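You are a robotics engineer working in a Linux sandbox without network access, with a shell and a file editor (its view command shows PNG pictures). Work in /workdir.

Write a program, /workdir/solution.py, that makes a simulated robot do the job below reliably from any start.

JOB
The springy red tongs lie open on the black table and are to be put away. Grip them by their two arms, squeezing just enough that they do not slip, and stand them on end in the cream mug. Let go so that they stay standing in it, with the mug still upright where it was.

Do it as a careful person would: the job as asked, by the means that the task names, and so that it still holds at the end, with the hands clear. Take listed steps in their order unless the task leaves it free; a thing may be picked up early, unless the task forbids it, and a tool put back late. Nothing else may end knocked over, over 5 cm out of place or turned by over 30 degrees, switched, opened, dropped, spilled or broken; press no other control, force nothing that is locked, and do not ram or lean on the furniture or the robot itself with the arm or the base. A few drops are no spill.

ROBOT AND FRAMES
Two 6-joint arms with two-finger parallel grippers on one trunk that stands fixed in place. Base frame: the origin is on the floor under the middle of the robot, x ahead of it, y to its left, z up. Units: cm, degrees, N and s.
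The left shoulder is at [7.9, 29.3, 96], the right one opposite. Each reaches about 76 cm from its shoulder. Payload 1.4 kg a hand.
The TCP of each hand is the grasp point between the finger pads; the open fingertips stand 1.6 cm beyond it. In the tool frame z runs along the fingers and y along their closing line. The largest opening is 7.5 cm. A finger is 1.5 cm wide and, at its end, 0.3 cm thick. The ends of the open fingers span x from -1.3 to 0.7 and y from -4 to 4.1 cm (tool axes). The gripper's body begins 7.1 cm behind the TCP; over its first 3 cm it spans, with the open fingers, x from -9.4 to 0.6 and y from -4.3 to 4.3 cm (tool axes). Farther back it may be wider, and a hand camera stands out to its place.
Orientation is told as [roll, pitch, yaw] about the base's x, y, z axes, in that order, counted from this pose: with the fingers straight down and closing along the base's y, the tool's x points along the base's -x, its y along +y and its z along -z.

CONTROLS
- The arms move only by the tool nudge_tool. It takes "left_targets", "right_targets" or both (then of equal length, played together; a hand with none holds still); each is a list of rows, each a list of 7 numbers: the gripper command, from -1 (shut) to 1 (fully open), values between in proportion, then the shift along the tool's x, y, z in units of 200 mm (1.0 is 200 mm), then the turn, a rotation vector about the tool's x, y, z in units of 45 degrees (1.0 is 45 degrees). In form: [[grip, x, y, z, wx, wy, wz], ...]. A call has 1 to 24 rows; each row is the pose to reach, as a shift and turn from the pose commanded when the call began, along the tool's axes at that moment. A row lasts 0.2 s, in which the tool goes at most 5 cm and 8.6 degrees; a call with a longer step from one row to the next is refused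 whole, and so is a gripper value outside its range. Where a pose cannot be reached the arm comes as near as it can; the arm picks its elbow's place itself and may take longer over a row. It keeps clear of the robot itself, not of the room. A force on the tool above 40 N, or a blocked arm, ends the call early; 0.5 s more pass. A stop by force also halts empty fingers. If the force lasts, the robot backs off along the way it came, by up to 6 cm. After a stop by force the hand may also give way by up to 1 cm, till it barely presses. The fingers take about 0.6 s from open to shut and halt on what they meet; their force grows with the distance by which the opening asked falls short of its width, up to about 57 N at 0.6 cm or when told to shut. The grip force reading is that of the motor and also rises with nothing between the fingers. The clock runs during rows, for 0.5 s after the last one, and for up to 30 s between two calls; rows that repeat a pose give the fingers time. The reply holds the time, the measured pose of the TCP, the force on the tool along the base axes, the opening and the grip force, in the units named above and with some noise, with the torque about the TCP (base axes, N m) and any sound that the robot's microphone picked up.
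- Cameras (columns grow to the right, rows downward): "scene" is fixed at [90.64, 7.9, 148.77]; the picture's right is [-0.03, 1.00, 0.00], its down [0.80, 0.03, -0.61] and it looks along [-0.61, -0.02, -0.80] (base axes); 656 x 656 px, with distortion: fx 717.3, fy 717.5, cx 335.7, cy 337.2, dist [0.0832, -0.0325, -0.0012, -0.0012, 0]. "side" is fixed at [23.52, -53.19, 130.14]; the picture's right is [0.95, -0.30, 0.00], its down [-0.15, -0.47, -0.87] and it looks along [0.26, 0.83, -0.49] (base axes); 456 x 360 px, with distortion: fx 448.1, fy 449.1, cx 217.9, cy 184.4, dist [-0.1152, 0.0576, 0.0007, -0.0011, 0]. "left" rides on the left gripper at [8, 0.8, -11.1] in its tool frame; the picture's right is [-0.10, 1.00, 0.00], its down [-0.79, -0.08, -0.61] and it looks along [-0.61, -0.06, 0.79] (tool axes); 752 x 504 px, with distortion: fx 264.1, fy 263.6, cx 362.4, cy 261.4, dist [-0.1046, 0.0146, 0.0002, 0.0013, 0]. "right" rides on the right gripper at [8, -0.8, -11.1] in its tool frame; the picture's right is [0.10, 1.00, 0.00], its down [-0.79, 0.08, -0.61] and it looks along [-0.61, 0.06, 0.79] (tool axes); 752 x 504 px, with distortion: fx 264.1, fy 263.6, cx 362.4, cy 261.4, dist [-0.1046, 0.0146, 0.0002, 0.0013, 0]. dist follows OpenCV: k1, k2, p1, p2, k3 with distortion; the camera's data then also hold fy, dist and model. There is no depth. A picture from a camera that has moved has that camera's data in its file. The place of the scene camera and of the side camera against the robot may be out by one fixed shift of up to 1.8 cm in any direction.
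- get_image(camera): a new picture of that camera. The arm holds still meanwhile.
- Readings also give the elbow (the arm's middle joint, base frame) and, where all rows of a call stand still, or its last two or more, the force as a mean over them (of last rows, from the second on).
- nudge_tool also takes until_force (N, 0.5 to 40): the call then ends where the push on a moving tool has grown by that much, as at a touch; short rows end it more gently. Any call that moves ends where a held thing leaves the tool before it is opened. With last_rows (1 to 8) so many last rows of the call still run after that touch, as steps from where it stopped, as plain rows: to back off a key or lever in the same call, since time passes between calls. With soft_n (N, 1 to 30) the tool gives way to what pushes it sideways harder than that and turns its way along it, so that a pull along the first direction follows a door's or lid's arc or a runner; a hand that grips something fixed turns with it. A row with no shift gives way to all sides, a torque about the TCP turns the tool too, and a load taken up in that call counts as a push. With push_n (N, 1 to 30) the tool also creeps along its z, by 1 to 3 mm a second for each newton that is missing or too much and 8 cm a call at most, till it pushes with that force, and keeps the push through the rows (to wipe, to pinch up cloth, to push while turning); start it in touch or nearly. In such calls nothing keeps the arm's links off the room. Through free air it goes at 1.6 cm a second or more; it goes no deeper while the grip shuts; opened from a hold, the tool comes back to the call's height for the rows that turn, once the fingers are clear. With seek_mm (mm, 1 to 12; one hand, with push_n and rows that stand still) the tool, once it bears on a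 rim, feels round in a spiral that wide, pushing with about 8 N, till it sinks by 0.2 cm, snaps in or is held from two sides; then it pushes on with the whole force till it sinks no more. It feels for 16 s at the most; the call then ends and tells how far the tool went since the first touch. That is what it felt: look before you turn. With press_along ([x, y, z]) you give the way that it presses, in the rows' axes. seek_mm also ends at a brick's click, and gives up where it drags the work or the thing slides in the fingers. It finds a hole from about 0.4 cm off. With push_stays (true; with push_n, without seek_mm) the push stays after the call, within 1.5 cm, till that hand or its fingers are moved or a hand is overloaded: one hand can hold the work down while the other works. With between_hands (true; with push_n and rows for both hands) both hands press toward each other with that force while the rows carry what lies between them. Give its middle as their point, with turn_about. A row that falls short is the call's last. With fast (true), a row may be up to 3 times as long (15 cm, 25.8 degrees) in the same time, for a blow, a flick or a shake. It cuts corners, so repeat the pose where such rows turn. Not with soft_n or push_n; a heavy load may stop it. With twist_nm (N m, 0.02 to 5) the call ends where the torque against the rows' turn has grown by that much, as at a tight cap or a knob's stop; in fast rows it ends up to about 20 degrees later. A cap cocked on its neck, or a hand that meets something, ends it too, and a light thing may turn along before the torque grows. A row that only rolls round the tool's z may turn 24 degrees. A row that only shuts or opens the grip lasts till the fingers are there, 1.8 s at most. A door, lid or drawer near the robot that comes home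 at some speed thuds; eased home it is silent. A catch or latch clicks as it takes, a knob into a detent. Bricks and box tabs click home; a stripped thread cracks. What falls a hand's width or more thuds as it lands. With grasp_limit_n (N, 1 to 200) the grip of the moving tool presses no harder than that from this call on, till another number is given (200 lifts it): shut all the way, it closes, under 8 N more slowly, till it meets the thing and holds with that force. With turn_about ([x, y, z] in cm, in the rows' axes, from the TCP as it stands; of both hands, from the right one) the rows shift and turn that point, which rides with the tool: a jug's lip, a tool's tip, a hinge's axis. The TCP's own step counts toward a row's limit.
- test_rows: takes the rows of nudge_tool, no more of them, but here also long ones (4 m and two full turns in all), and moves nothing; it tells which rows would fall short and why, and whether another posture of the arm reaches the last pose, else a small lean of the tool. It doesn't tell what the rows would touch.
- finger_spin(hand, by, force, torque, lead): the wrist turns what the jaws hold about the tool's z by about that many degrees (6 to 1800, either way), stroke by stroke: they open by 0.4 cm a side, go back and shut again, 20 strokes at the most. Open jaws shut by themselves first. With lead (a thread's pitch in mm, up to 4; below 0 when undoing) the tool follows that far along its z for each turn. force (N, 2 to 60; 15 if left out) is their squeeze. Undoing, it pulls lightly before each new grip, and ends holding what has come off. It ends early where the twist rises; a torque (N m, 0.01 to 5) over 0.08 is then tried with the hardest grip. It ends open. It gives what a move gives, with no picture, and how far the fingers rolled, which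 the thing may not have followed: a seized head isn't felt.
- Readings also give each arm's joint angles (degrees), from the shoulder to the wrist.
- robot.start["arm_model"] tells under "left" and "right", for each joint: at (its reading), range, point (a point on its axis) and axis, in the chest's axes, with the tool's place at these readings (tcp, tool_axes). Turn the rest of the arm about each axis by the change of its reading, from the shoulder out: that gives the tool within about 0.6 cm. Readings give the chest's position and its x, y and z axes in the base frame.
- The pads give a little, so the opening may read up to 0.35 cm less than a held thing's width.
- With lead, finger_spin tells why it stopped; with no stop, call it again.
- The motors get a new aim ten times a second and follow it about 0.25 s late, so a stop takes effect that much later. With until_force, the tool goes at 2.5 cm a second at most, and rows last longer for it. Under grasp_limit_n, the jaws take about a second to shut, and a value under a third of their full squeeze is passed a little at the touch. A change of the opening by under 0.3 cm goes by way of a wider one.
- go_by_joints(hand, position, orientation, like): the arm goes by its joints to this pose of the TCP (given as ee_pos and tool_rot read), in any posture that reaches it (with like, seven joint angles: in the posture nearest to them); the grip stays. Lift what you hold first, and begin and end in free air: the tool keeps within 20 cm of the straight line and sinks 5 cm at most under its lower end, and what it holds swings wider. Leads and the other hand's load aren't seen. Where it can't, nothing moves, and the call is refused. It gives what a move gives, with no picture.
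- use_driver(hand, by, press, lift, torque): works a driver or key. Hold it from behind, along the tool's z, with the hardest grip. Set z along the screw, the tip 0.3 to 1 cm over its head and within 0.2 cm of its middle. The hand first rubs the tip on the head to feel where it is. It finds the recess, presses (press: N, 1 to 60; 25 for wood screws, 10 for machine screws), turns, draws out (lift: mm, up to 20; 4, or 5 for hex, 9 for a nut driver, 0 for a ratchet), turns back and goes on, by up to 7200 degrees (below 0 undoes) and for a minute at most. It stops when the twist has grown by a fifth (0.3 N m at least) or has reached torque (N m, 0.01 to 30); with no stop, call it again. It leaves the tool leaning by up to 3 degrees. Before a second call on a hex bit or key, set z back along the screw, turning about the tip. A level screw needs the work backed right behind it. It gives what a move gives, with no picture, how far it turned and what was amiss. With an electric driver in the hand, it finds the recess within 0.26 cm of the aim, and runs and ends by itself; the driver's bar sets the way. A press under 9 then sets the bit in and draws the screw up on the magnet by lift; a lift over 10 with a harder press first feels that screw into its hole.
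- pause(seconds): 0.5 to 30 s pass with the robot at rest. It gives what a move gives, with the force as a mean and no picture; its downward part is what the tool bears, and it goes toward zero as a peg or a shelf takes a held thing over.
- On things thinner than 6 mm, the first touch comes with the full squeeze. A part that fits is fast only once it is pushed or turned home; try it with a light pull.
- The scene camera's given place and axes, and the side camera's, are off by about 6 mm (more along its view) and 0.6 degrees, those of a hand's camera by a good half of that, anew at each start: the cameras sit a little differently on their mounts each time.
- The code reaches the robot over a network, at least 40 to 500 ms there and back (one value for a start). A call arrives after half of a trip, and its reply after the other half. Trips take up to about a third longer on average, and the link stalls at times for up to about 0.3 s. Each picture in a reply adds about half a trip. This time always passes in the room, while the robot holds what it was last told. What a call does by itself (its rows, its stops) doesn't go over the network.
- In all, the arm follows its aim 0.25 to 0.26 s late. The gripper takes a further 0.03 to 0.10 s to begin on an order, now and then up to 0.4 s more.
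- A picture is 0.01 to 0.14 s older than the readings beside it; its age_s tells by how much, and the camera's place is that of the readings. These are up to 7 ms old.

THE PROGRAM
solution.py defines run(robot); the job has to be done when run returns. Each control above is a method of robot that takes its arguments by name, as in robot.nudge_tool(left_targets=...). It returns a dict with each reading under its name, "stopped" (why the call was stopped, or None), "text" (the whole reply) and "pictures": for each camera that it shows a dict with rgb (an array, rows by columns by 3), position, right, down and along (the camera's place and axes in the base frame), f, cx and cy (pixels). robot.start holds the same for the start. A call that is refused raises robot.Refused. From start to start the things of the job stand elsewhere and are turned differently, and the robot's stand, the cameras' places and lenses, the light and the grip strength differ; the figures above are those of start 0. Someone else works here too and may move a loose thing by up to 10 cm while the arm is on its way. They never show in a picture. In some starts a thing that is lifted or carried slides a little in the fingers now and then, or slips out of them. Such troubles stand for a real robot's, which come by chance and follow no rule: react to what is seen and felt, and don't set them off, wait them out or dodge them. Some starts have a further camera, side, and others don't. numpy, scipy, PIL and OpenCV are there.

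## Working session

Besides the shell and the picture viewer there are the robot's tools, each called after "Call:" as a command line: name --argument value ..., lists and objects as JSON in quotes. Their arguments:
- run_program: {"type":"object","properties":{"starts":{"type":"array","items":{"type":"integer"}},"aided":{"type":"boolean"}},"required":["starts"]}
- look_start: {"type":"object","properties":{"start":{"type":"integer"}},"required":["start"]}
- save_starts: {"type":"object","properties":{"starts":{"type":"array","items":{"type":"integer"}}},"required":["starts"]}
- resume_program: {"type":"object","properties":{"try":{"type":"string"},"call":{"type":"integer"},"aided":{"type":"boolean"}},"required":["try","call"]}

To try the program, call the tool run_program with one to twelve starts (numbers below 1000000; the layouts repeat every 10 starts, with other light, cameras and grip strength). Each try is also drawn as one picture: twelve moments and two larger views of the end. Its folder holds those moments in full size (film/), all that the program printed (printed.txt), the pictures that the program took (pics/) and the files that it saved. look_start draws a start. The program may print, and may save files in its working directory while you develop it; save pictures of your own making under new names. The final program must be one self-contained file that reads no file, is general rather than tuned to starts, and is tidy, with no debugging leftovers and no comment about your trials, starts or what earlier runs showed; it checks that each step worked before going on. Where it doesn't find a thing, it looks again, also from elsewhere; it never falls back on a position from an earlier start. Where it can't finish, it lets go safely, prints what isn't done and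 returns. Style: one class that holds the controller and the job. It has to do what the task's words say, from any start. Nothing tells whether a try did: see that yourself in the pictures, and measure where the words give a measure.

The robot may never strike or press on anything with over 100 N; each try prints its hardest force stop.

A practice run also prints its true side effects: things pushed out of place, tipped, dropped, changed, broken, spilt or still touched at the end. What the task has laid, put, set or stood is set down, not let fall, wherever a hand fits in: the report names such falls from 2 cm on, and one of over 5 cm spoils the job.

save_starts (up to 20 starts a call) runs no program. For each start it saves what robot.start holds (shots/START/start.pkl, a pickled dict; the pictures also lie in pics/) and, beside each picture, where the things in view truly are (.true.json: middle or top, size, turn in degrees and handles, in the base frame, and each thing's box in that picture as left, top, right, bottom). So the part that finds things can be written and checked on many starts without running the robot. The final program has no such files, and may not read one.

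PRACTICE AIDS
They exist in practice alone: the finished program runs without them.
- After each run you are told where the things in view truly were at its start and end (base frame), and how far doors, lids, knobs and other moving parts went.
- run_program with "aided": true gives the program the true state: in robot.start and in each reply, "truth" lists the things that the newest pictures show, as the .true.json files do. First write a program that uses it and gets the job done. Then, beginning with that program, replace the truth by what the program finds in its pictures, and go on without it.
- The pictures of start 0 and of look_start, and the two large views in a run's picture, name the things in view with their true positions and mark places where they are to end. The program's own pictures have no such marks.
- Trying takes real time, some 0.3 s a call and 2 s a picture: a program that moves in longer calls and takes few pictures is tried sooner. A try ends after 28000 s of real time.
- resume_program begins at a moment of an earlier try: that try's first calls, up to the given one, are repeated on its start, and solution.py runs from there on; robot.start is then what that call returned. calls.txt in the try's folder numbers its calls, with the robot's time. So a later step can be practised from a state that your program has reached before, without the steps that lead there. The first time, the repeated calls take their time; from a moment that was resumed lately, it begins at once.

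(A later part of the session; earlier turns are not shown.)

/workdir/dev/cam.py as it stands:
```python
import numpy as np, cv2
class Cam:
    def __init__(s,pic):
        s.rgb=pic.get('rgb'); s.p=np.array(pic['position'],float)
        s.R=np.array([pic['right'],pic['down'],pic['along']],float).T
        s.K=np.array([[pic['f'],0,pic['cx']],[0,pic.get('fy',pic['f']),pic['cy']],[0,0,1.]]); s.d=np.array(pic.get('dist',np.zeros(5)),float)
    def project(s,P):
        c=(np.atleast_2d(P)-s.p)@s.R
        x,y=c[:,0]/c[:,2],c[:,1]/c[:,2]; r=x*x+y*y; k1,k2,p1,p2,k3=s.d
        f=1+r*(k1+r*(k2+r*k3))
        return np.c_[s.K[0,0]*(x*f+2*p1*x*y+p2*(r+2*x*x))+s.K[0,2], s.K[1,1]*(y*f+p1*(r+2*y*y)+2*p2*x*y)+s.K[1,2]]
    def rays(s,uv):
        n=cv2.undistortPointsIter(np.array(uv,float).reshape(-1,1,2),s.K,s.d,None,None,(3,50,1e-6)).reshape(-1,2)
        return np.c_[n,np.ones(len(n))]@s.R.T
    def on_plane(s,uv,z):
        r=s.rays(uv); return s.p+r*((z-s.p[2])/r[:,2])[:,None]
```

Call:
run_program --starts '[8]' --aided true

```text
start 8: the program ran to its end; ended at 49 s after 39 calls; force stops 0; side effects: tongs is still touched; tongs/arm is still touched; picture: runs/003_start8/film.png
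truly, at the start (base frame, cm): tongs middle [45.4, 11.1, 77.5], turned -147.0 degrees; used mug top [47.4, -10.9, 76.7], turned -136.0 degrees; mug middle [46.1, -12.2, 80.7], turned -136.0 degrees; small screw lid middle [71.0, -14.0, 76.7], turned -90.0 degrees
truly, at the end (base frame, cm): tongs middle [45.5, 12.5, 82.3], turned -155.0 degrees; used mug top [47.4, -10.9, 76.7], turned -136.0 degrees; mug middle [46.1, -12.2, 80.7], turned -136.0 degrees; small screw lid middle [71.0, -14.0, 76.7], turned -90.0 degrees; scale tare button middle [87.1, 3.5, 77.7], slid to -0.0 (shut 0.0, open 0.2); scale power button middle [89.3, 3.5, 77.7], slid to -0.0 (shut 0.0, open 0.2)
truly, parts that move: scale tare button slides from 0 (shut) to 2 (open) mm: -0 at the start, -0 to -0 on the way, -0 at the end; scale power button slides from 0 (shut) to 2 (open) mm: -0 at the start, -0 to -0 on the way, -0 at the end
, -1.2] op 1.4 gf 8.3 stop None []
    {'name': 'tongs', 'centre': [45.3, 12.7, 82.2], 'size': [20.4, 3.8, 3.0], 'yaw': -157.0, 'tilt': 28, 'foot_top_z': [76.0, 88.3], 'handles': [[46.7, 14.4, 83.3]]}
    {'name': 'mug', 'centre': [46.1, -12.2, 80.7], 'size': [11.6, 7.8, 9.5], 'yaw': -136.0, 'tilt': 0, 'foot_top_z': [76.0, 85.5], 'handles': [[42.3, -15.9, 81.5]]}
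f5 t 36.8 [46.68, 13.38, 84.6] [0.6, 5.3, 33.1] F [6.2, -2.0, -2.0] op 1.4 gf 8.6 stop None []
    {'name': 'tongs', 'centre': [45.3, 12.7, 82.2], 'size': [20.4, 3.8, 3.0], 'yaw': -157.0, 'tilt': 28, 'foot_top_z': [76.0, 88.4], 'handles': [[46.7, 14.4, 83.3]]}
    {'name': 'mug', 'centre': [46.1, -12.2, 80.7], 'size': [11.6, 7.8, 9.5], 'yaw': -136.0, 'tilt': 0, 'foot_top_z': [76.0, 85.5], 'handles': [[42.3, -15.9, 81.5]]}
f4 t 39.7 [46.67, 13.38, 84.61] [0.6, 5.3, 33.1] F [4.9, -2.4, -1.0] op 1.4 gf 8.8 stop None []
    {'name': 'tongs', 'centre': [45.3, 12.7, 82.2], 'size': [20.4, 3.8, 3.0], 'yaw': -157.0, 'tilt': 28, 'foot_top_z': [76.0, 88.4], 'handles': [[46.7, 14.4, 83.3]]}
    {'name': 'mug', 'centre': [46.1, -12.2, 80.7], 'size': [11.6, 7.8, 9.5], 'yaw': -136.0, 'tilt': 0, 'foot_top_z': [76.0, 85.5], 'handles': [[42.3, -15.9, 81.5]]}
f3 t 42.5 [46.68, 13.41, 84.8] [0.6, 5.4, 33.0] F [3.9, -1.0, -1.3] op 1.56 gf 7.2 stop None []
    {'name': 'tongs', 'centre': [45.4, 12.5, 82.4], 'size': [20.4, 3.8, 3.0], 'yaw': -156.0, 'tilt': 28, 'foot_top_z': [76.1, 88.6], 'handles': [[46.7, 14.4, 83.5]]}
    {'name': 'mug', 'centre': [46.1, -12.2, 80.7], 'size': [11.6, 7.8, 9.5], 'yaw': -136.0, 'tilt': 0, 'foot_top_z': [76.0, 85.5], 'handles': [[42.3, -15.9, 81.5]]}
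f2 t 45.4 [46.68, 13.38, 84.72] [0.5, 5.3, 33.0] F [4.5, -2.0, -2.4] op 1.65 gf 6.5 stop None []
    {'name': 'tongs', 'centre': [45.4, 12.5, 82.3], 'size': [20.4, 3.8, 3.0], 'yaw': -155.0, 'tilt': 28, 'foot_top_z': [76.0, 88.5], 'handles': [[46.8, 14.3, 83.4]]}
    {'name': 'mug', 'centre': [46.1, -12.2, 80.7], 'size': [11.6, 7.8, 9.5], 'yaw': -136.0, 'tilt': 0, 'foot_top_z': [76.0, 85.5], 'handles': [[42.3, -15.9, 81.5]]}
f1 t 48.2 [46.72, 13.5, 84.8] [0.7, 5.1, 33.0] F [4.6, -1.8, -1.7] op 1.69 gf 6.4 stop None []
    {'name': 'tongs', 'centre': [45.5, 12.5, 82.3], 'size': [20.4, 3.8, 3.0], 'yaw': -155.0, 'tilt': 29, 'foot_top_z': [76.0, 88.6], 'handles': [[46.8, 14.4, 83.5]]}
    {'name': 'mug', 'centre': [46.1, -12.2, 80.7], 'size': [11.6, 7.8, 9.5], 'yaw': -136.0, 'tilt': 0, 'foot_top_z': [76.0, 85.5], 'handles': [[42.3, -15.9, 81.5]]}
```

```bash
cd /workdir/runs/003_start8; grep -v "'mug'" printed.txt | sed "s/'size': \[20.4, 3.8, 3.0\], //; s/{'name': 'tongs', //" | sed -n '21,70p'; ls pics | grep png | tr '\n' ' '; cat > /workdir/dev/mont.py <<'E'
import sys,cv2,numpy as np
out,cols,w=sys.argv[1],int(sys.argv[2]),int(sys.argv[3]); fs=sys.argv[4:]
ims=[cv2.imread(f) for f in fs]
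ims=[cv2.resize(i,(w,int(i.shape[0]*w/i.shape[1])),interpolation=cv2.INTER_AREA if w<i.shape[1] else cv2.INTER_CUBIC) for i in ims]
rows=[]
for r in range(0,len(ims),cols):
    h=max(i.shape[0] for i in ims[r:r+cols]); c=np.zeros((h,w*cols,3),np.uint8)
    for k,i in enumerate(ims[r:r+cols]):
        c[:i.shape[0],k*w:k*w+w]=i; cv2.putText(c,'/'.join(fs[r+k].split('/')[-3::2])[:-4],(k*w+4,16),0,0.5,(0,255,255),1)
    rows.append(c)
cv2.imwrite(out,np.vstack(rows))
E
```

```text
chest position: [0.01, 0.0, 96.0]
chest axes: [[1.0, 0.0, 0.0], [0.0, 1.0, 0.0], [0.0, 0.0, 1.0]]
['stopped', 'text', 'time_s', 'left_ee_pos', 'left_tool_rot', 'left_contact_force', 'left_ft_torque', 'left_opening', 'left_grip_force', 'left_joint angles', 'left_elbow', 'right_ee_pos', 'right_tool_rot', 'right_contact_force', 'right_ft_torque', 'right_opening', 'right_grip_force', 'right_joint angles', 'right_elbow', "left joints allow a turn about the tool's z of", 'chest position', 'chest axes', 'truth', 'pictures']
hover t 2.9 [46.77, 13.37, 86.56] [0.0, 5.0, 33.1] F [-12.7, 2.1, -0.6] op 7.48 gf 0.0 stop None []
low t 5.7 [47.0, 13.29, 80.8] [-0.6, 4.7, 33.2] F [-1.4, 0.2, 2.9] op 7.48 gf 0.0 stop None []
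low t 6.7 [46.65, 13.3, 80.23] [0.0, 5.2, 33.1] F [5.3, -1.0, 0.9] op 7.48 gf 0.0 stop None []
down t 8.9 [46.75, 13.3, 78.58] [-0.1, 5.1, 33.1] F [-2.5, 1.1, 2.5] op 7.48 gf 0.0 stop None []
    'centre': [45.4, 11.1, 77.5], 'yaw': -147.0, 'tilt': 0, 'foot_top_z': [76.0, 79.0], 'handles': [[46.7, 13.3, 77.5]]}
w4 t 13.8 [46.49, 13.38, 78.09] [0.3, 5.4, 33.1] F [0.1, 0.0, -0.2] op 4.18 gf 0.1 stop None []
    'centre': [45.4, 11.1, 77.5], 'yaw': -147.0, 'tilt': 0, 'foot_top_z': [76.0, 79.0], 'handles': [[46.7, 13.3, 77.5]]}
w3.5 t 15.3 [46.53, 13.35, 78.05] [0.1, 5.3, 33.1] F [0.6, 0.5, 1.0] op 3.58 gf 0.1 stop None []
    'centre': [45.4, 11.2, 77.5], 'yaw': -147.0, 'tilt': 0, 'foot_top_z': [76.0, 79.0], 'handles': [[46.7, 13.4, 77.5]]}
w3 t 16.9 [46.6, 13.36, 78.1] [-0.1, 5.4, 33.2] F [6.8, -1.7, 0.9] op 2.86 gf 3.9 stop stopped in row 2 (left hand): the held thing left the tool; the commanded pose is now the measured one []
    'centre': [45.2, 11.4, 77.5], 'yaw': -148.0, 'tilt': 0, 'foot_top_z': [76.0, 79.0], 'handles': [[46.6, 13.6, 77.5]]}
w2.6 t 18.4 [46.52, 13.32, 78.08] [0.0, 5.4, 33.1] F [-2.0, 0.4, -0.1] op 2.6 gf 4.2 stop stopped in row 3 (left hand): the held thing left the tool; the commanded pose is now the measured one []
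    'centre': [45.2, 11.6, 77.5], 'yaw': -149.0, 'tilt': 0, 'foot_top_z': [76.0, 79.0], 'handles': [[46.5, 13.7, 77.5]]}
w2.2 t 19.8 [46.55, 13.39, 78.06] [0.0, 5.5, 33.1] F [-8.4, 2.1, 0.6] op 2.55 gf 4.1 stop stopped in row 2 (left hand): the held thing left the tool; the commanded pose is now the measured one []
    'centre': [45.2, 11.6, 77.5], 'yaw': -149.0, 'tilt': 0, 'foot_top_z': [76.0, 79.0], 'handles': [[46.6, 13.7, 77.5]]}
w1.8 t 21.2 [46.55, 13.25, 78.06] [-0.1, 5.5, 33.1] F [-8.4, 2.1, -0.5] op 2.14 gf 6.4 stop stopped in row 2 (left hand): the held thing left the tool; the commanded pose is now the measured one []
    'centre': [45.0, 11.8, 77.5], 'yaw': -151.0, 'tilt': 0, 'foot_top_z': [76.0, 79.0], 'handles': [[46.5, 13.8, 77.5]]}
w1.4 t 23.0 [46.6, 13.28, 78.08] [-0.1, 5.4, 33.2] F [-1.8, 0.9, -0.1] op 1.5 gf 7.6 stop None []
    'centre': [44.8, 12.1, 77.5], 'yaw': -154.0, 'tilt': 1, 'foot_top_z': [76.0, 79.0], 'handles': [[46.4, 14.1, 77.5]]}
w1.0 t 24.6 [46.61, 13.27, 78.08] [-0.2, 5.4, 33.2] F [0.0, 0.6, 0.1] op 1.34 gf 15.9 stop None []
    'centre': [44.8, 12.2, 77.5], 'yaw': -154.0, 'tilt': 1, 'foot_top_z': [76.0, 79.0], 'handles': [[46.4, 14.2, 77.5]]}
lift t 27.4 [46.5, 13.41, 84.27] [1.1, 5.8, 33.2] F [3.1, -0.3, -3.8] op 1.34 gf 16.5 stop None []
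    'centre': [44.8, 12.4, 83.6], 'yaw': -155.0, 'tilt': 2, 'foot_top_z': [82.0, 85.3], 'handles': [[46.4, 14.3, 83.6]]}
f10 t 31.1 [46.63, 13.37, 84.49] [0.7, 5.5, 33.1] F [5.4, -0.8, -1.8] op 1.35 gf 11.9 stop None []
    'centre': [44.9, 12.3, 83.9], 'yaw': -155.0, 'tilt': 1, 'foot_top_z': [82.3, 85.4], 'handles': [[46.5, 14.3, 83.9]]}
f7 t 34.0 [46.69, 13.38, 84.59] [0.6, 5.3, 33.1] F [6.8, -2.2, -1.2] op 1.4 gf 8.3 stop None []
    'centre': [45.3, 12.7, 82.2], 'yaw': -157.0, 'tilt': 28, 'foot_top_z': [76.0, 88.3], 'handles': [[46.7, 14.4, 83.3]]}
f5 t 36.8 [46.68, 13.38, 84.6] [0.6, 5.3, 33.1] F [6.2, -2.0, -2.0] op 1.4 gf 8.6 stop None []
    'centre': [45.3, 12.7, 82.2], 'yaw': -157.0, 'tilt': 28, 'foot_top_z': [76.0, 88.4], 'handles': [[46.7, 14.4, 83.3]]}
f4 t 39.7 [46.67, 13.38, 84.61] [0.6, 5.3, 33.1] F [4.9, -2.4, -1.0] op 1.4 gf 8.8 stop None []
    'centre': [45.3, 12.7, 82.2], 'yaw': -157.0, 'tilt': 28, 'foot_top_z': [76.0, 88.4], 'handles': [[46.7, 14.4, 83.3]]}
f3 t 42.5 [46.68, 13.41, 84.8] [0.6, 5.4, 33.0] F [3.9, -1.0, -1.3] op 1.56 gf 7.2 stop None []
    'centre': [45.4, 12.5, 82.4], 'yaw': -156.0, 'tilt': 28, 'foot_top_z': [76.1, 88.6], 'handles': [[46.7, 14.4, 83.5]]}
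f2 t 45.4 [46.68, 13.38, 84.72] [0.5, 5.3, 33.0] F [4.5, -2.0, -2.4] op 1.65 gf 6.5 stop None []
    'centre': [45.4, 12.5, 82.3], 'yaw': -155.0, 'tilt': 28, 'foot_top_z': [76.0, 88.5], 'handles': [[46.8, 14.3, 83.4]]}
f1 t 48.2 [46.72, 13.5, 84.8] [0.7, 5.1, 33.0] F [4.6, -1.8, -1.7] op 1.69 gf 6.4 stop None []
    'centre': [45.5, 12.5, 82.3], 'yaw': -155.0, 'tilt': 29, 'foot_top_z': [76.0, 88.6], 'handles': [[46.8, 14.4, 83.5]]}
000_left.png 000_right.png 000_scene.png 000_side.png 003_left.png 004_scene.png 005_side.png 008_left.png 011_left.png 012_side.png 023_left.png 024_scene.png 026_left.png 027_scene.png 028_side.png 030_left.png 033_left.png 035_left.png 038_left.png 040_left.png 043_left.png 045_left.png 
```

```bash
cd /workdir/runs/003_start8/pics; python3 /workdir/dev/mont.py /workdir/dev/a.png 3 660 003_left.png 011_left.png 026_left.png 005_side.png 012_side.png 028_side.png 004_scene.png 027_scene.png 033_left.png
```

```text
(no output)
```

View /workdir/dev/a.png

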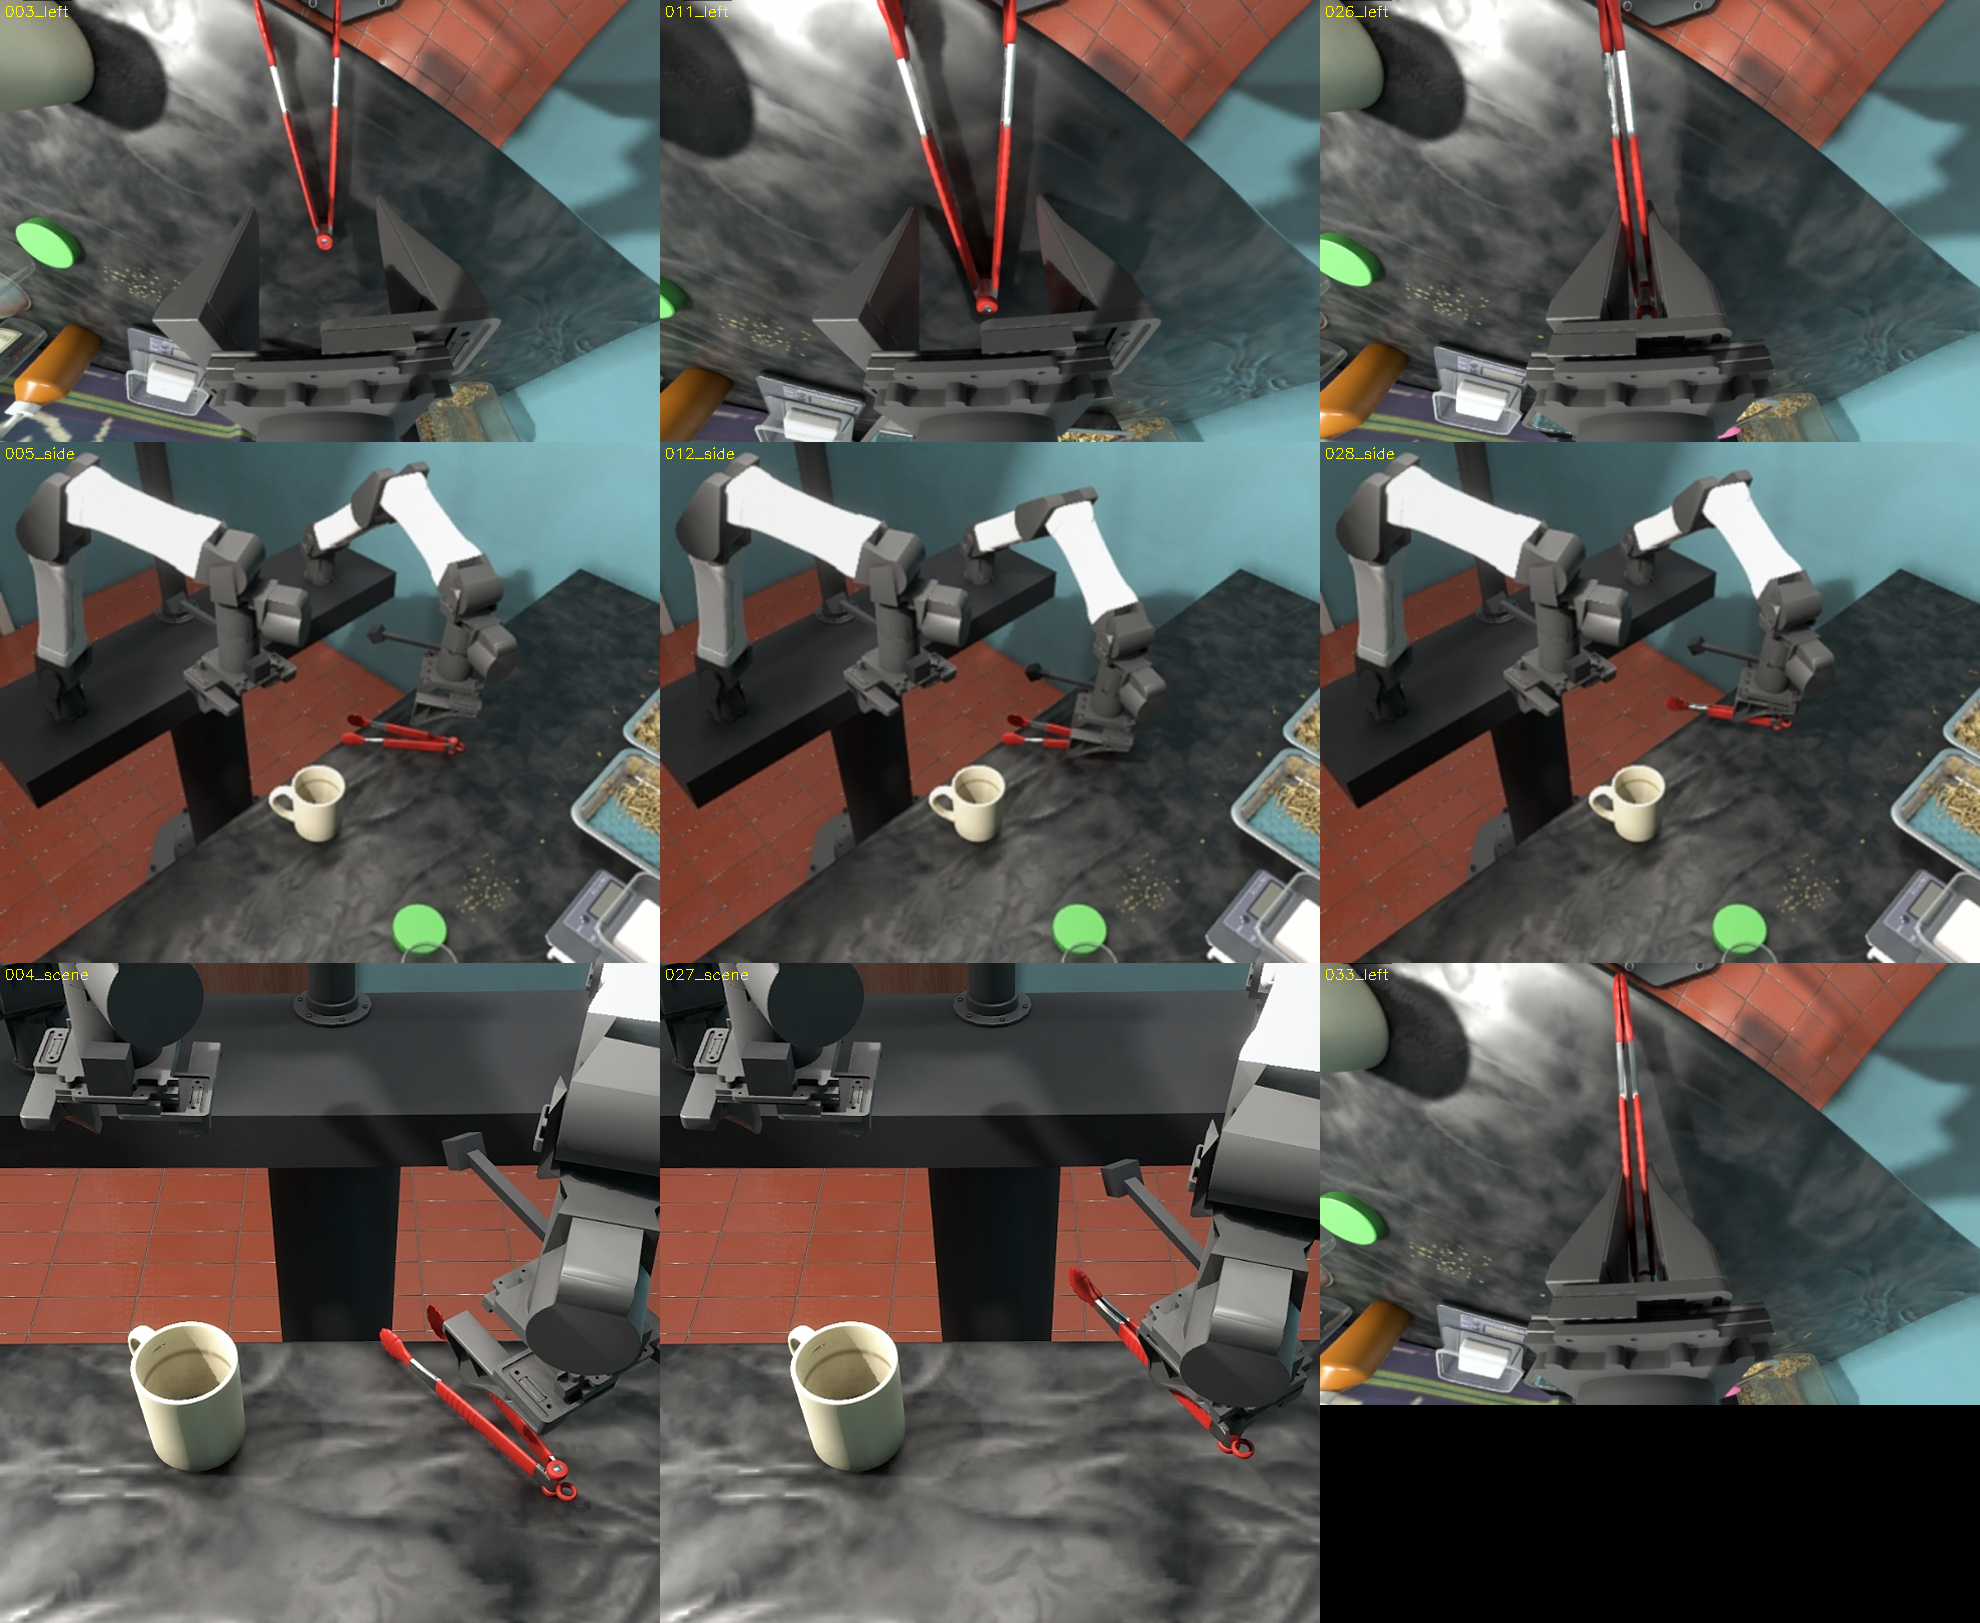

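```bash
cd /workdir/dev; cat > col.py <<'E'
import pickle,json,numpy as np,cv2
ims=[];ims2=[]
for i in [1,2,5,6,8,11,12,13,16,17,18,19]:
    s=pickle.load(open(f'../shots/{i}/start.pkl','rb'))
    rgb=s['pictures']['scene']['rgb'].astype('f4')
    rgb=cv2.GaussianBlur(rgb,(0,0),0.7)
    R,G,B=rgb[...,0],rgb[...,1],rgb[...,2]
    red=(R-np.maximum(G,B))/(R+15)
    yel=(np.minimum(R,G)-B)/(G+30)
    v=cv2.applyColorMap(np.clip(red*255,0,255).astype('u1'),cv2.COLORMAP_TURBO)
    w=cv2.applyColorMap(np.clip(80+yel*800,0,255).astype('u1'),cv2.COLORMAP_TURBO)
    ims.append(cv2.resize(v,(320,320),interpolation=cv2.INTER_AREA)); ims2.append(cv2.resize(w,(320,320),interpolation=cv2.INTER_AREA))
a=ims+ims2
cv2.imwrite('a.png',np.vstack([np.hstack(a[k*6:k*6+6]) for k in range(4)]))
E
python3 col.py
```

```text
(no output)
```

View /workdir/dev/a.png

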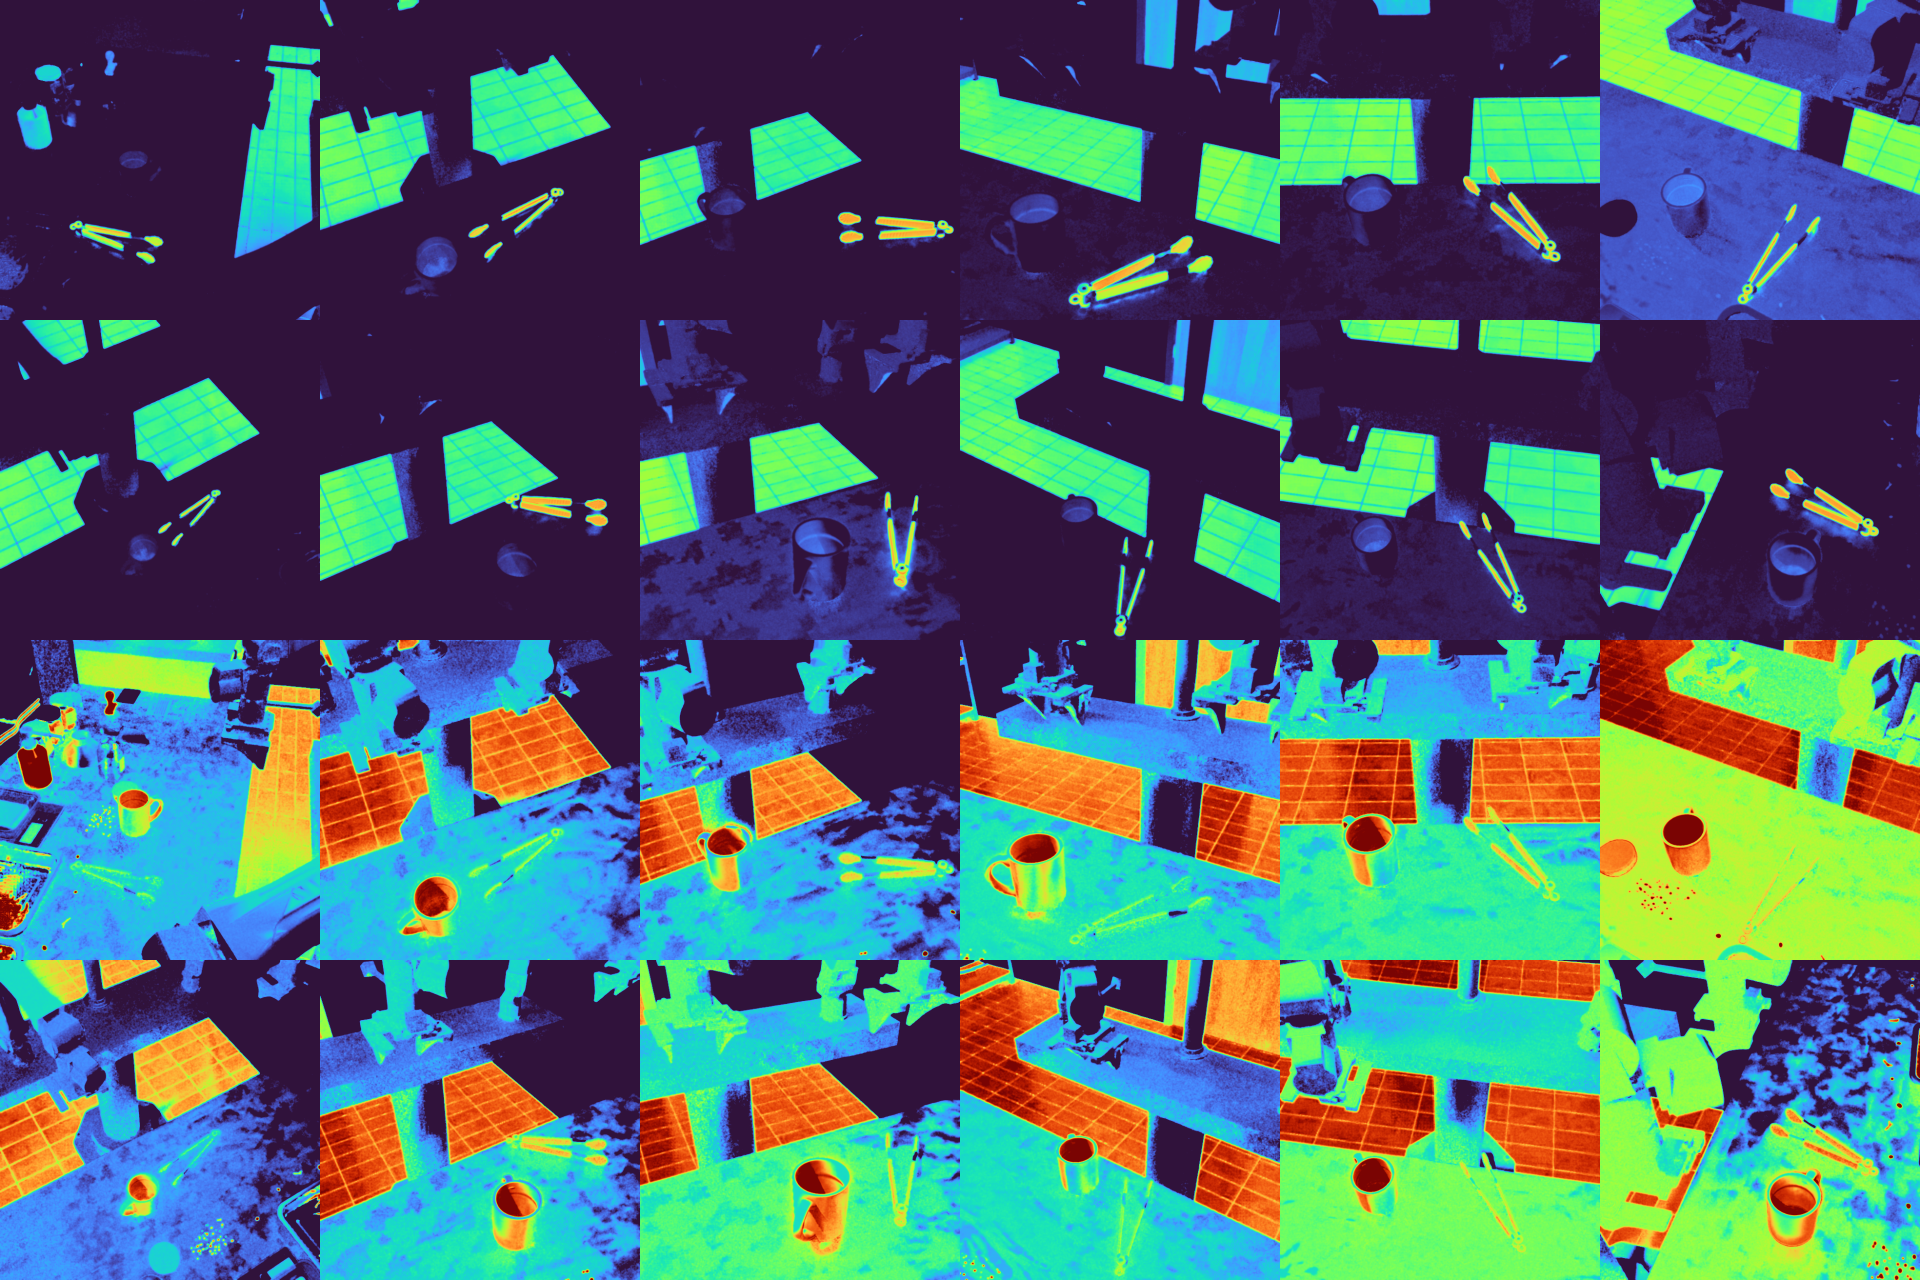

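```bash
cd /workdir/dev; cat > col2.py <<'E'
import pickle,json,numpy as np,cv2
from cam import *
np.set_printoptions(precision=2,suppress=True,linewidth=200)
for i in range(0,20):
    s=pickle.load(open(f'../shots/{i}/start.pkl','rb'))
    out=f'{i:2d}'
    for c in ('scene','left'):
        rgb=cv2.GaussianBlur(s['pictures'][c]['rgb'].astype('f4'),(0,0),0.7)
        R,G,B=rgb[...,0],rgb[...,1],rgb[...,2]
        red=(R-np.maximum(G,B))/(R+15); hue=(G-B)/(R+15)
        m=(red>0.25).astype('u1'); fl=cv2.erode(m,np.ones((31,31),'u1'))>0
        tg=(red>0.4)&(cv2.dilate(fl.astype('u1'),np.ones((61,61),'u1'))==0)
        t=[x for x in json.load(open(f'../shots/{i}/pics/000_{c}.true.json'))['things'] if x['name']=='tongs']
        bx=np.zeros_like(tg)
        if t and 'box' in t[0]: b=t[0]['box']; bx[b[1]:b[3],b[0]:b[2]]=1
        tg&=bx
        grey=(np.abs(red)<0.2)&(rgb.max(2)-rgb.min(2)<0.25*rgb.max(2))&(G>30)&(G<220)
        wb=np.median(rgb[grey]/G[grey][:,None],0)
        P=lambda a:np.percentile(a,[5,50,95]) if len(a) else None
        out+=f' | wb {wb[[0,2]]} fl {P(red[fl])} {P(hue[fl])} tg {P(red[tg])} {P(hue[tg])}'
    print(out.replace('0.','.'))
E
python3 col2.py
```

```text
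 0 | wb [1.02 .97] fl [.36 .43 .46] [.1  .11 .12] tg [.42 .61 .72] [.03 .03 .04] | wb [.92 1.02] fl [.31 .38 .43] [.07 .09 .11] tg [.42 .57 .66] [.   .02 .02]
 1 | wb [.97 1.  ] fl [.3  .38 .41] [.06 .09 .1 ] tg [.42 .54 .67] [-.01  .02  .03] | wb [.93 1.03] fl [.31 .39 .44] [.06 .09 .11] tg [.42 .55 .67] [-.02  .    .01]
 2 | wb [.96 1.  ] fl [.33 .41 .44] [.1  .11 .13] tg [.42 .57 .71] [.01 .03 .03] | wb [.93 .99] fl [.32 .39 .45] [.09 .11 .13] tg [.42 .6  .7 ] [.02 .03 .04]
 3 | wb [.97 1.01] fl [.34 .4  .44] [.09 .1  .12] tg [.43 .66 .7 ] [.01 .03 .04] | wb [.96 1.02] fl [.32 .39 .45] [.07 .09 .11] tg [.41 .56 .67] [-.    .01  .02]
 4 | wb [1.   .96] fl [.35 .42 .46] [.1  .11 .13] tg [.43 .56 .7 ] [.01 .04 .04] | wb [.99 .98] fl [.33 .41 .46] [.09 .11 .12] tg [.41 .47 .57] [.02 .03 .04]
 5 | wb [.96 .99] fl [.34 .4  .45] [.09 .1  .12] tg [.45 .65 .7 ] [.02 .03 .04] | wb [.95 .97] fl [.33 .4  .46] [.09 .11 .13] tg [.43 .59 .71] [.02 .03 .04]
 6 | wb [.99 1.  ] fl [.38 .42 .47] [.09 .1  .12] tg [.43 .56 .71] [-.    .01  .03] | wb [1.04 .93] fl [.35 .44 .5 ] [.1  .11 .13] tg [.43 .56 .69] [.04 .05 .06]
 7 | wb [1.08 .96] fl [.29 .45 .49] [.09 .11 .13] tg [.45 .61 .72] [.03 .04 .05] | wb [.99 .99] fl [.33 .39 .45] [.07 .09 .11] tg [.42 .56 .68] [.   .02 .03]
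 8 | wb [1.   .98] fl [.36 .42 .46] [.1  .11 .13] tg [.45 .63 .71] [.03 .04 .04] | wb [.96 .98] fl [.33 .41 .46] [.09 .11 .12] tg [.42 .56 .68] [.01 .03 .03]
 9 | wb [1.09 .93] fl [.38 .45 .5 ] [.11 .12 .14] tg [.44 .57 .68] [.04 .05 .06] | wb [1.01 .94] fl [.33 .4  .44] [.09 .1  .13] tg [.42 .53 .62] [.04 .04 .05]
10 | wb [1. 1.] fl [.35 .42 .45] [.08 .09 .11] tg [.43 .61 .7 ] [.02 .03 .04] | wb [.99 .97] fl [.33 .41 .47] [.08 .1  .12] tg [.42 .62 .7 ] [.02 .03 .04]
11 | wb [1.12 .91] fl [.41 .47 .5 ] [.11 .12 .14] tg [.42 .56 .7 ] [.03 .05 .06] | wb [.99 .95] fl [.33 .4  .46] [.09 .11 .13] tg [.41 .53 .69] [.02 .04 .05]
12 | wb [.96 1.04] fl [.33 .41 .44] [.07 .09 .11] tg [.41 .52 .67] [-.01  .01  .02] | wb [.95 1.05] fl [.32 .39 .44] [.05 .08 .1 ] tg [.41 .53 .65] [-.01  .    .02]
13 | wb [.95 .97] fl [.34 .4  .45] [.1  .11 .13] tg [.45 .68 .71] [.03 .04 .05] | wb [.94 .95] fl [.33 .4  .45] [.11 .13 .14] tg [.43 .61 .67] [.03 .04 .05]
14 | wb [1.02 1.02] fl [.36 .43 .48] [.08 .09 .11] tg [.44 .59 .71] [-.01  .01  .03] | wb [.97 1.04] fl [.33 .41 .45] [.06 .08 .1 ] tg [.43 .62 .7 ] [-.01  .01  .03]
15 | wb [.98 1.05] fl [.36 .42 .45] [.06 .08 .1 ] tg [.43 .52 .64] [-.01 -.    .01] | wb [.95 1.03] fl [.32 .39 .45] [.06 .09 .1 ] tg [.43 .61 .7 ] [-.    .01  .02]
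16 | wb [1.04 .97] fl [.37 .44 .49] [.09 .1  .13] tg [.44 .57 .68] [.03 .04 .04] | wb [1.01 .97] fl [.33 .42 .48] [.08 .1  .12] tg [.43 .54 .66] [.02 .03 .04]
17 | wb [.97 .98] fl [.36 .41 .45] [.1  .12 .14] tg [.41 .5  .64] [.02 .03 .04] | wb [.95 .98] fl [.32 .4  .45] [.09 .11 .13] tg [.43 .58 .69] [.02 .03 .04]
18 | wb [1.01 .95] fl [.36 .43 .48] [.11 .12 .13] tg [.42 .56 .69] [.03 .04 .05] | wb [.98 .96] fl [.33 .42 .47] [.09 .12 .13] tg [.44 .62 .69] [.03 .04 .04]
19 | wb [.98 .94] fl [.35 .43 .43] [.11 .12 .13] tg [.46 .65 .71] [.04 .05 .06] | wb [.98 .94] fl [.32 .41 .47] [.1  .12 .14] tg [.42 .55 .65] [.04 .05 .06]
```

```bash
cd /workdir/dev; cat > calib.py <<'E'
import json,pickle,numpy as np,cv2
from types import SimpleNamespace as NS
from scipy.spatial.transform import Rotation as Rot
from scipy.optimize import least_squares
np.set_printoptions(precision=2,suppress=True,linewidth=200)
def load(f):
    d=json.load(open(f+'.json')); d['rgb']=cv2.imread(f+'.png')[:,:,::-1].copy(); return d
def view(pic):
    rgb=cv2.GaussianBlur(pic['rgb'].astype('f4'),(0,0),0.6)
    G=rgb[...,1]; grey=(np.ptp(rgb,axis=2)<0.25*rgb.max(2))&(G>30)&(G<220)
    rgb=rgb/np.median(rgb[grey]/G[grey][:,None],0)
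    R,G,B=np.moveaxis(rgb,2,0)
    red=(R-np.maximum(G,B)-4*np.maximum(np.abs(G-B-0.02*R)-0.015*R-1,0))/(R+15)
    return NS(p=np.array(pic['position'],float),R=np.array([pic['right'],pic['down'],pic['along']],float).T,f=np.array([pic['f'],pic['fy']]),c=np.array([pic['cx'],pic['cy']]),dist=np.array(pic['dist']),rgb=pic['rgb'],red=np.clip(red,0.1,0.6).astype('f4'),lin=((R-np.maximum(G,B))/150).astype('f4'))
def project(v,P):
    c=(P-v.p)@v.R; x,y=c[...,0]/c[...,2],c[...,1]/c[...,2]; r=x*x+y*y; k1,k2,p1,p2,k3=v.dist; f=1+r*(k1+r*(k2+r*k3))
    return np.stack([x*f+2*p1*x*y+p2*(r+2*x*x),y*f+p1*(r+2*y*y)+2*p2*x*y],-1)*v.f+v.c
names='g0 g1 gv gt gh0 gh1 h0 hv0 hh0 hc hl hh hv1 hv2 ht capr capw capt rings ringr theta'.split()
S0=np.array([1.3,12.7,0.5,0.22,0.9,0.85,16,0.45,0.65,18.7,1.8,1.45,0.45,0.25,0.15,0.85,1.5,0.35,-1.3,0.85,6.8])
def parts(S):
    g0,g1,gv,gt,gh0,gh1,h0,hv0,hh0,hc,hl,hh,hv1,hv2,ht,capr,capw,capt,rs,rr,th=S
    a=np.linspace(0,2*np.pi,16,endpoint=False); out=[]
    for k in (1,-1):
        grip=[[s,gv+t*gt,w*h] for s,h in((g0,gh0),(g1,gh1)) for t in(1,-1) for w in(1,-1)]
        head=[[h0,hv0+t*ht,w*hh0] for t in(1,-1) for w in(1,-1)]+[[hc+hl*np.cos(b),hv1+(hv2-hv1)*np.cos(b)+t*ht,hh*np.sin(b)] for b in a for t in(1,-1)]
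        for P in(grip,head): out.append((np.array(P)*[1,k,1])@Rot.from_euler('z',k*th,degrees=True).as_matrix().T)
        out.append(np.array([[capr*np.cos(b),capr*np.sin(b),k*w] for b in a for w in(capw,capw-capt)]))
    out.append(np.array([[rs+rr*np.cos(b),rr*np.sin(b),w] for b in a for w in(-.08,.08)]))
    return out
def outline(v,PP,step=4):
    hulls=[];res=[];off=0
    for P in PP:
        uv=project(v,P).astype('f4'); h=cv2.convexHull(uv,returnPoints=False)[:,0]; hulls.append((off,uv,h)); off+=len(P)
    for k,(off,uv,h) in enumerate(hulls):
        c=uv[h]; L=np.linalg.norm(np.roll(c,-1,0)-c,axis=1); cum=np.r_[0,np.cumsum(L)]
        d=np.arange(step/2,cum[-1],step); e=np.searchsorted(cum,d,'right')-1; t=(d-cum[e])/L[e]
        i0,i1=h[e],h[(e+1)%len(h)]; T=(uv[i1]-uv[i0])/L[e][:,None]; n=np.c_[T[:,1],-T[:,0]]
        x=uv[i0]*(1-t[:,None])+uv[i1]*t[:,None]
        for j in range(len(d)):
            if all(m==k or cv2.pointPolygonTest(u2[h2],tuple(map(float,x[j]+1.5*n[j])),False)<0 for m,(_,u2,h2) in enumerate(hulls)): res.append([off+i0[j],off+i1[j],t[j],*x[j],*n[j]])
    r=np.array(res); return r[:,0].astype(int),r[:,1].astype(int),r[:,2:3],r[:,3:5],r[:,5:7]
def samp(img,xy): return cv2.remap(img,xy[...,0].astype('f4'),xy[...,1].astype('f4'),cv2.INTER_LINEAR,borderMode=cv2.BORDER_REPLICATE)
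def search(v,x,n,L):
    o=np.arange(-L,L+.01,.25); p=x[:,None]+o[None,:,None]*n[:,None]
    d=samp(v.red,p-.75*n[:,None])-samp(v.red,p+.75*n[:,None])
    k=np.argmax(d*(1-.4*(o/L)**2),1); ok=(d[np.arange(len(k)),k]>.12)&(k>0)&(k<len(o)-1)&(x>3).all(1)&(x<np.array(v.red.shape[::-1])-4).all(1)
    return x+o[k][:,None]*n,ok
def shift(v,x,n,L):
    g=np.stack(np.meshgrid(np.arange(-L,L+1,1.5),np.arange(-L,L+1,1.5)),-1).reshape(-1,1,2)
    sc=(samp(v.red,x+g-1.5*n)-samp(v.red,x+g+2.5*n)).mean(1); return g[np.argmax(sc),0]
if __name__=='__main__':
    V=[];X=[]
    def add(f,tj):
        t=[x for x in json.load(open(tj))['things'] if x['name']=='tongs'][0]
        y=np.radians(t['yaw']); V.append(view(load(f))); X.append(np.r_[np.array(t['handles'][0])-6.3*np.array([np.cos(y),np.sin(y),0]),0,0,y])
    for i in (3,5,6,7,8,9,13,16,19): add(f'../shots/{i}/pics/000_scene',f'../shots/{i}/pics/000_scene.true.json')
    for k in ('003','008','011'): add(f'../runs/003_start8/pics/{k}_left','../shots/8/pics/000_scene.true.json')
    X=np.array(X); X0=X.copy(); S=S0.copy()
    W=lambda PP,x:[P@Rot.from_euler('xyz',x[3:]).as_matrix().T+x[:3] for P in PP]
    for it,L in enumerate((12,12,8,8,5,4,3,3,2,2)):
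        obs=[]
        for v,x in zip(V,X):
            i0,i1,t,xy,n=outline(v,W(parts(S),x))
            if it==0: xy=xy+shift(v,xy,n,35)
            e,ok=search(v,xy,n,L); obs.append((i0[ok],i1[ok],t[ok],e[ok],n[ok]))
        def f(z):
            s=z[:len(S)]; P=np.vstack(parts(s)); r=[(s-S0)/(0.01 if it<3 else .3)]
            for k,(v,x,(i0,i1,t,e,n)) in enumerate(zip(V,z[len(S):].reshape(-1,6),obs)):
                Q=W([P],x)[0]; r.append(((project(v,Q[i0]*(1-t)+Q[i1]*t)-e)*n).sum(1)/1.5); r.append((x-X0[k])/([2,2,.3,.005,.005,.1] if k<9 else [2,2,.6,.07,.07,.1])*3)
            return np.concatenate(r)
        z=least_squares(f,np.r_[S,X.ravel()],loss='soft_l1',max_nfev=6).x; S=z[:len(S)]; X=z[len(S):].reshape(-1,6)
    print(dict(zip(names,S.round(2).tolist()))); print((X-X0)*[1,1,1,57,57,57])
    ims=[]
    for v,x in list(zip(V,X))[1::2]:
        i0,i1,t,xy,n=outline(v,W(parts(S),x),1.5); c=(xy.max(0)+xy.min(0))/2; sc=620/np.ptp(xy,axis=0).max()
        im=cv2.warpAffine(v.rgb[:,:,::-1],np.array([[sc,0,320-sc*c[0]],[0,sc,320-sc*c[1]]]),(640,640),flags=cv2.INTER_CUBIC).copy()
        for p in (xy-c)*sc+320: cv2.circle(im,tuple(p.round().astype(int)),1,(0,255,0),-1)
        ims.append(im)
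    cv2.imwrite('a.png',np.vstack([np.hstack(ims[:3]),np.hstack(ims[3:])]))
E
time python3 calib.py
```

```text
{'g0': 1.55, 'g1': 12.44, 'gv': 0.6, 'gt': 0.28, 'gh0': 0.92, 'gh1': 0.79, 'h0': 15.94, 'hv0': 0.52, 'hh0': 0.69, 'hc': 18.52, 'hl': 1.59, 'hh': 1.53, 'hv1': 0.4, 'hv2': 0.4, 'ht': 0.17, 'capr': 0.86, 'capw': 1.49, 'capt': 0.5, 'rings': -1.35, 'ringr': 0.91, 'theta': 6.59}
[[-0.51 -0.45 -0.02  0.01 -0.01 -0.99]
 [-0.53  1.27 -0.71  0.03  0.01 -0.25]
 [-0.29 -0.57  0.07 -0.   -0.15 -0.38]
 [ 0.58  0.57 -0.13  0.05  0.04  0.37]
 [-0.2   0.85 -0.02 -0.02 -0.03  0.41]
 [-0.17 -0.03  0.05  0.06 -0.03 -0.59]
 [-0.22 -0.36  1.31 -0.04  0.08 -0.34]
 [-0.79  1.5  -0.43  0.06 -0.03 -0.22]
 [ 1.58 -0.14 -0.16 -0.01  0.37 -0.62]
 [ 0.68  0.23 -0.08  1.99 -2.85  0.43]
 [ 0.68  0.36  0.16  2.75 -1.73  0.51]
 [ 0.74  0.33  0.21  2.57 -1.58  0.37]]
real	0m6.511s
user	0m8.522s
sys	0m0.228s
```

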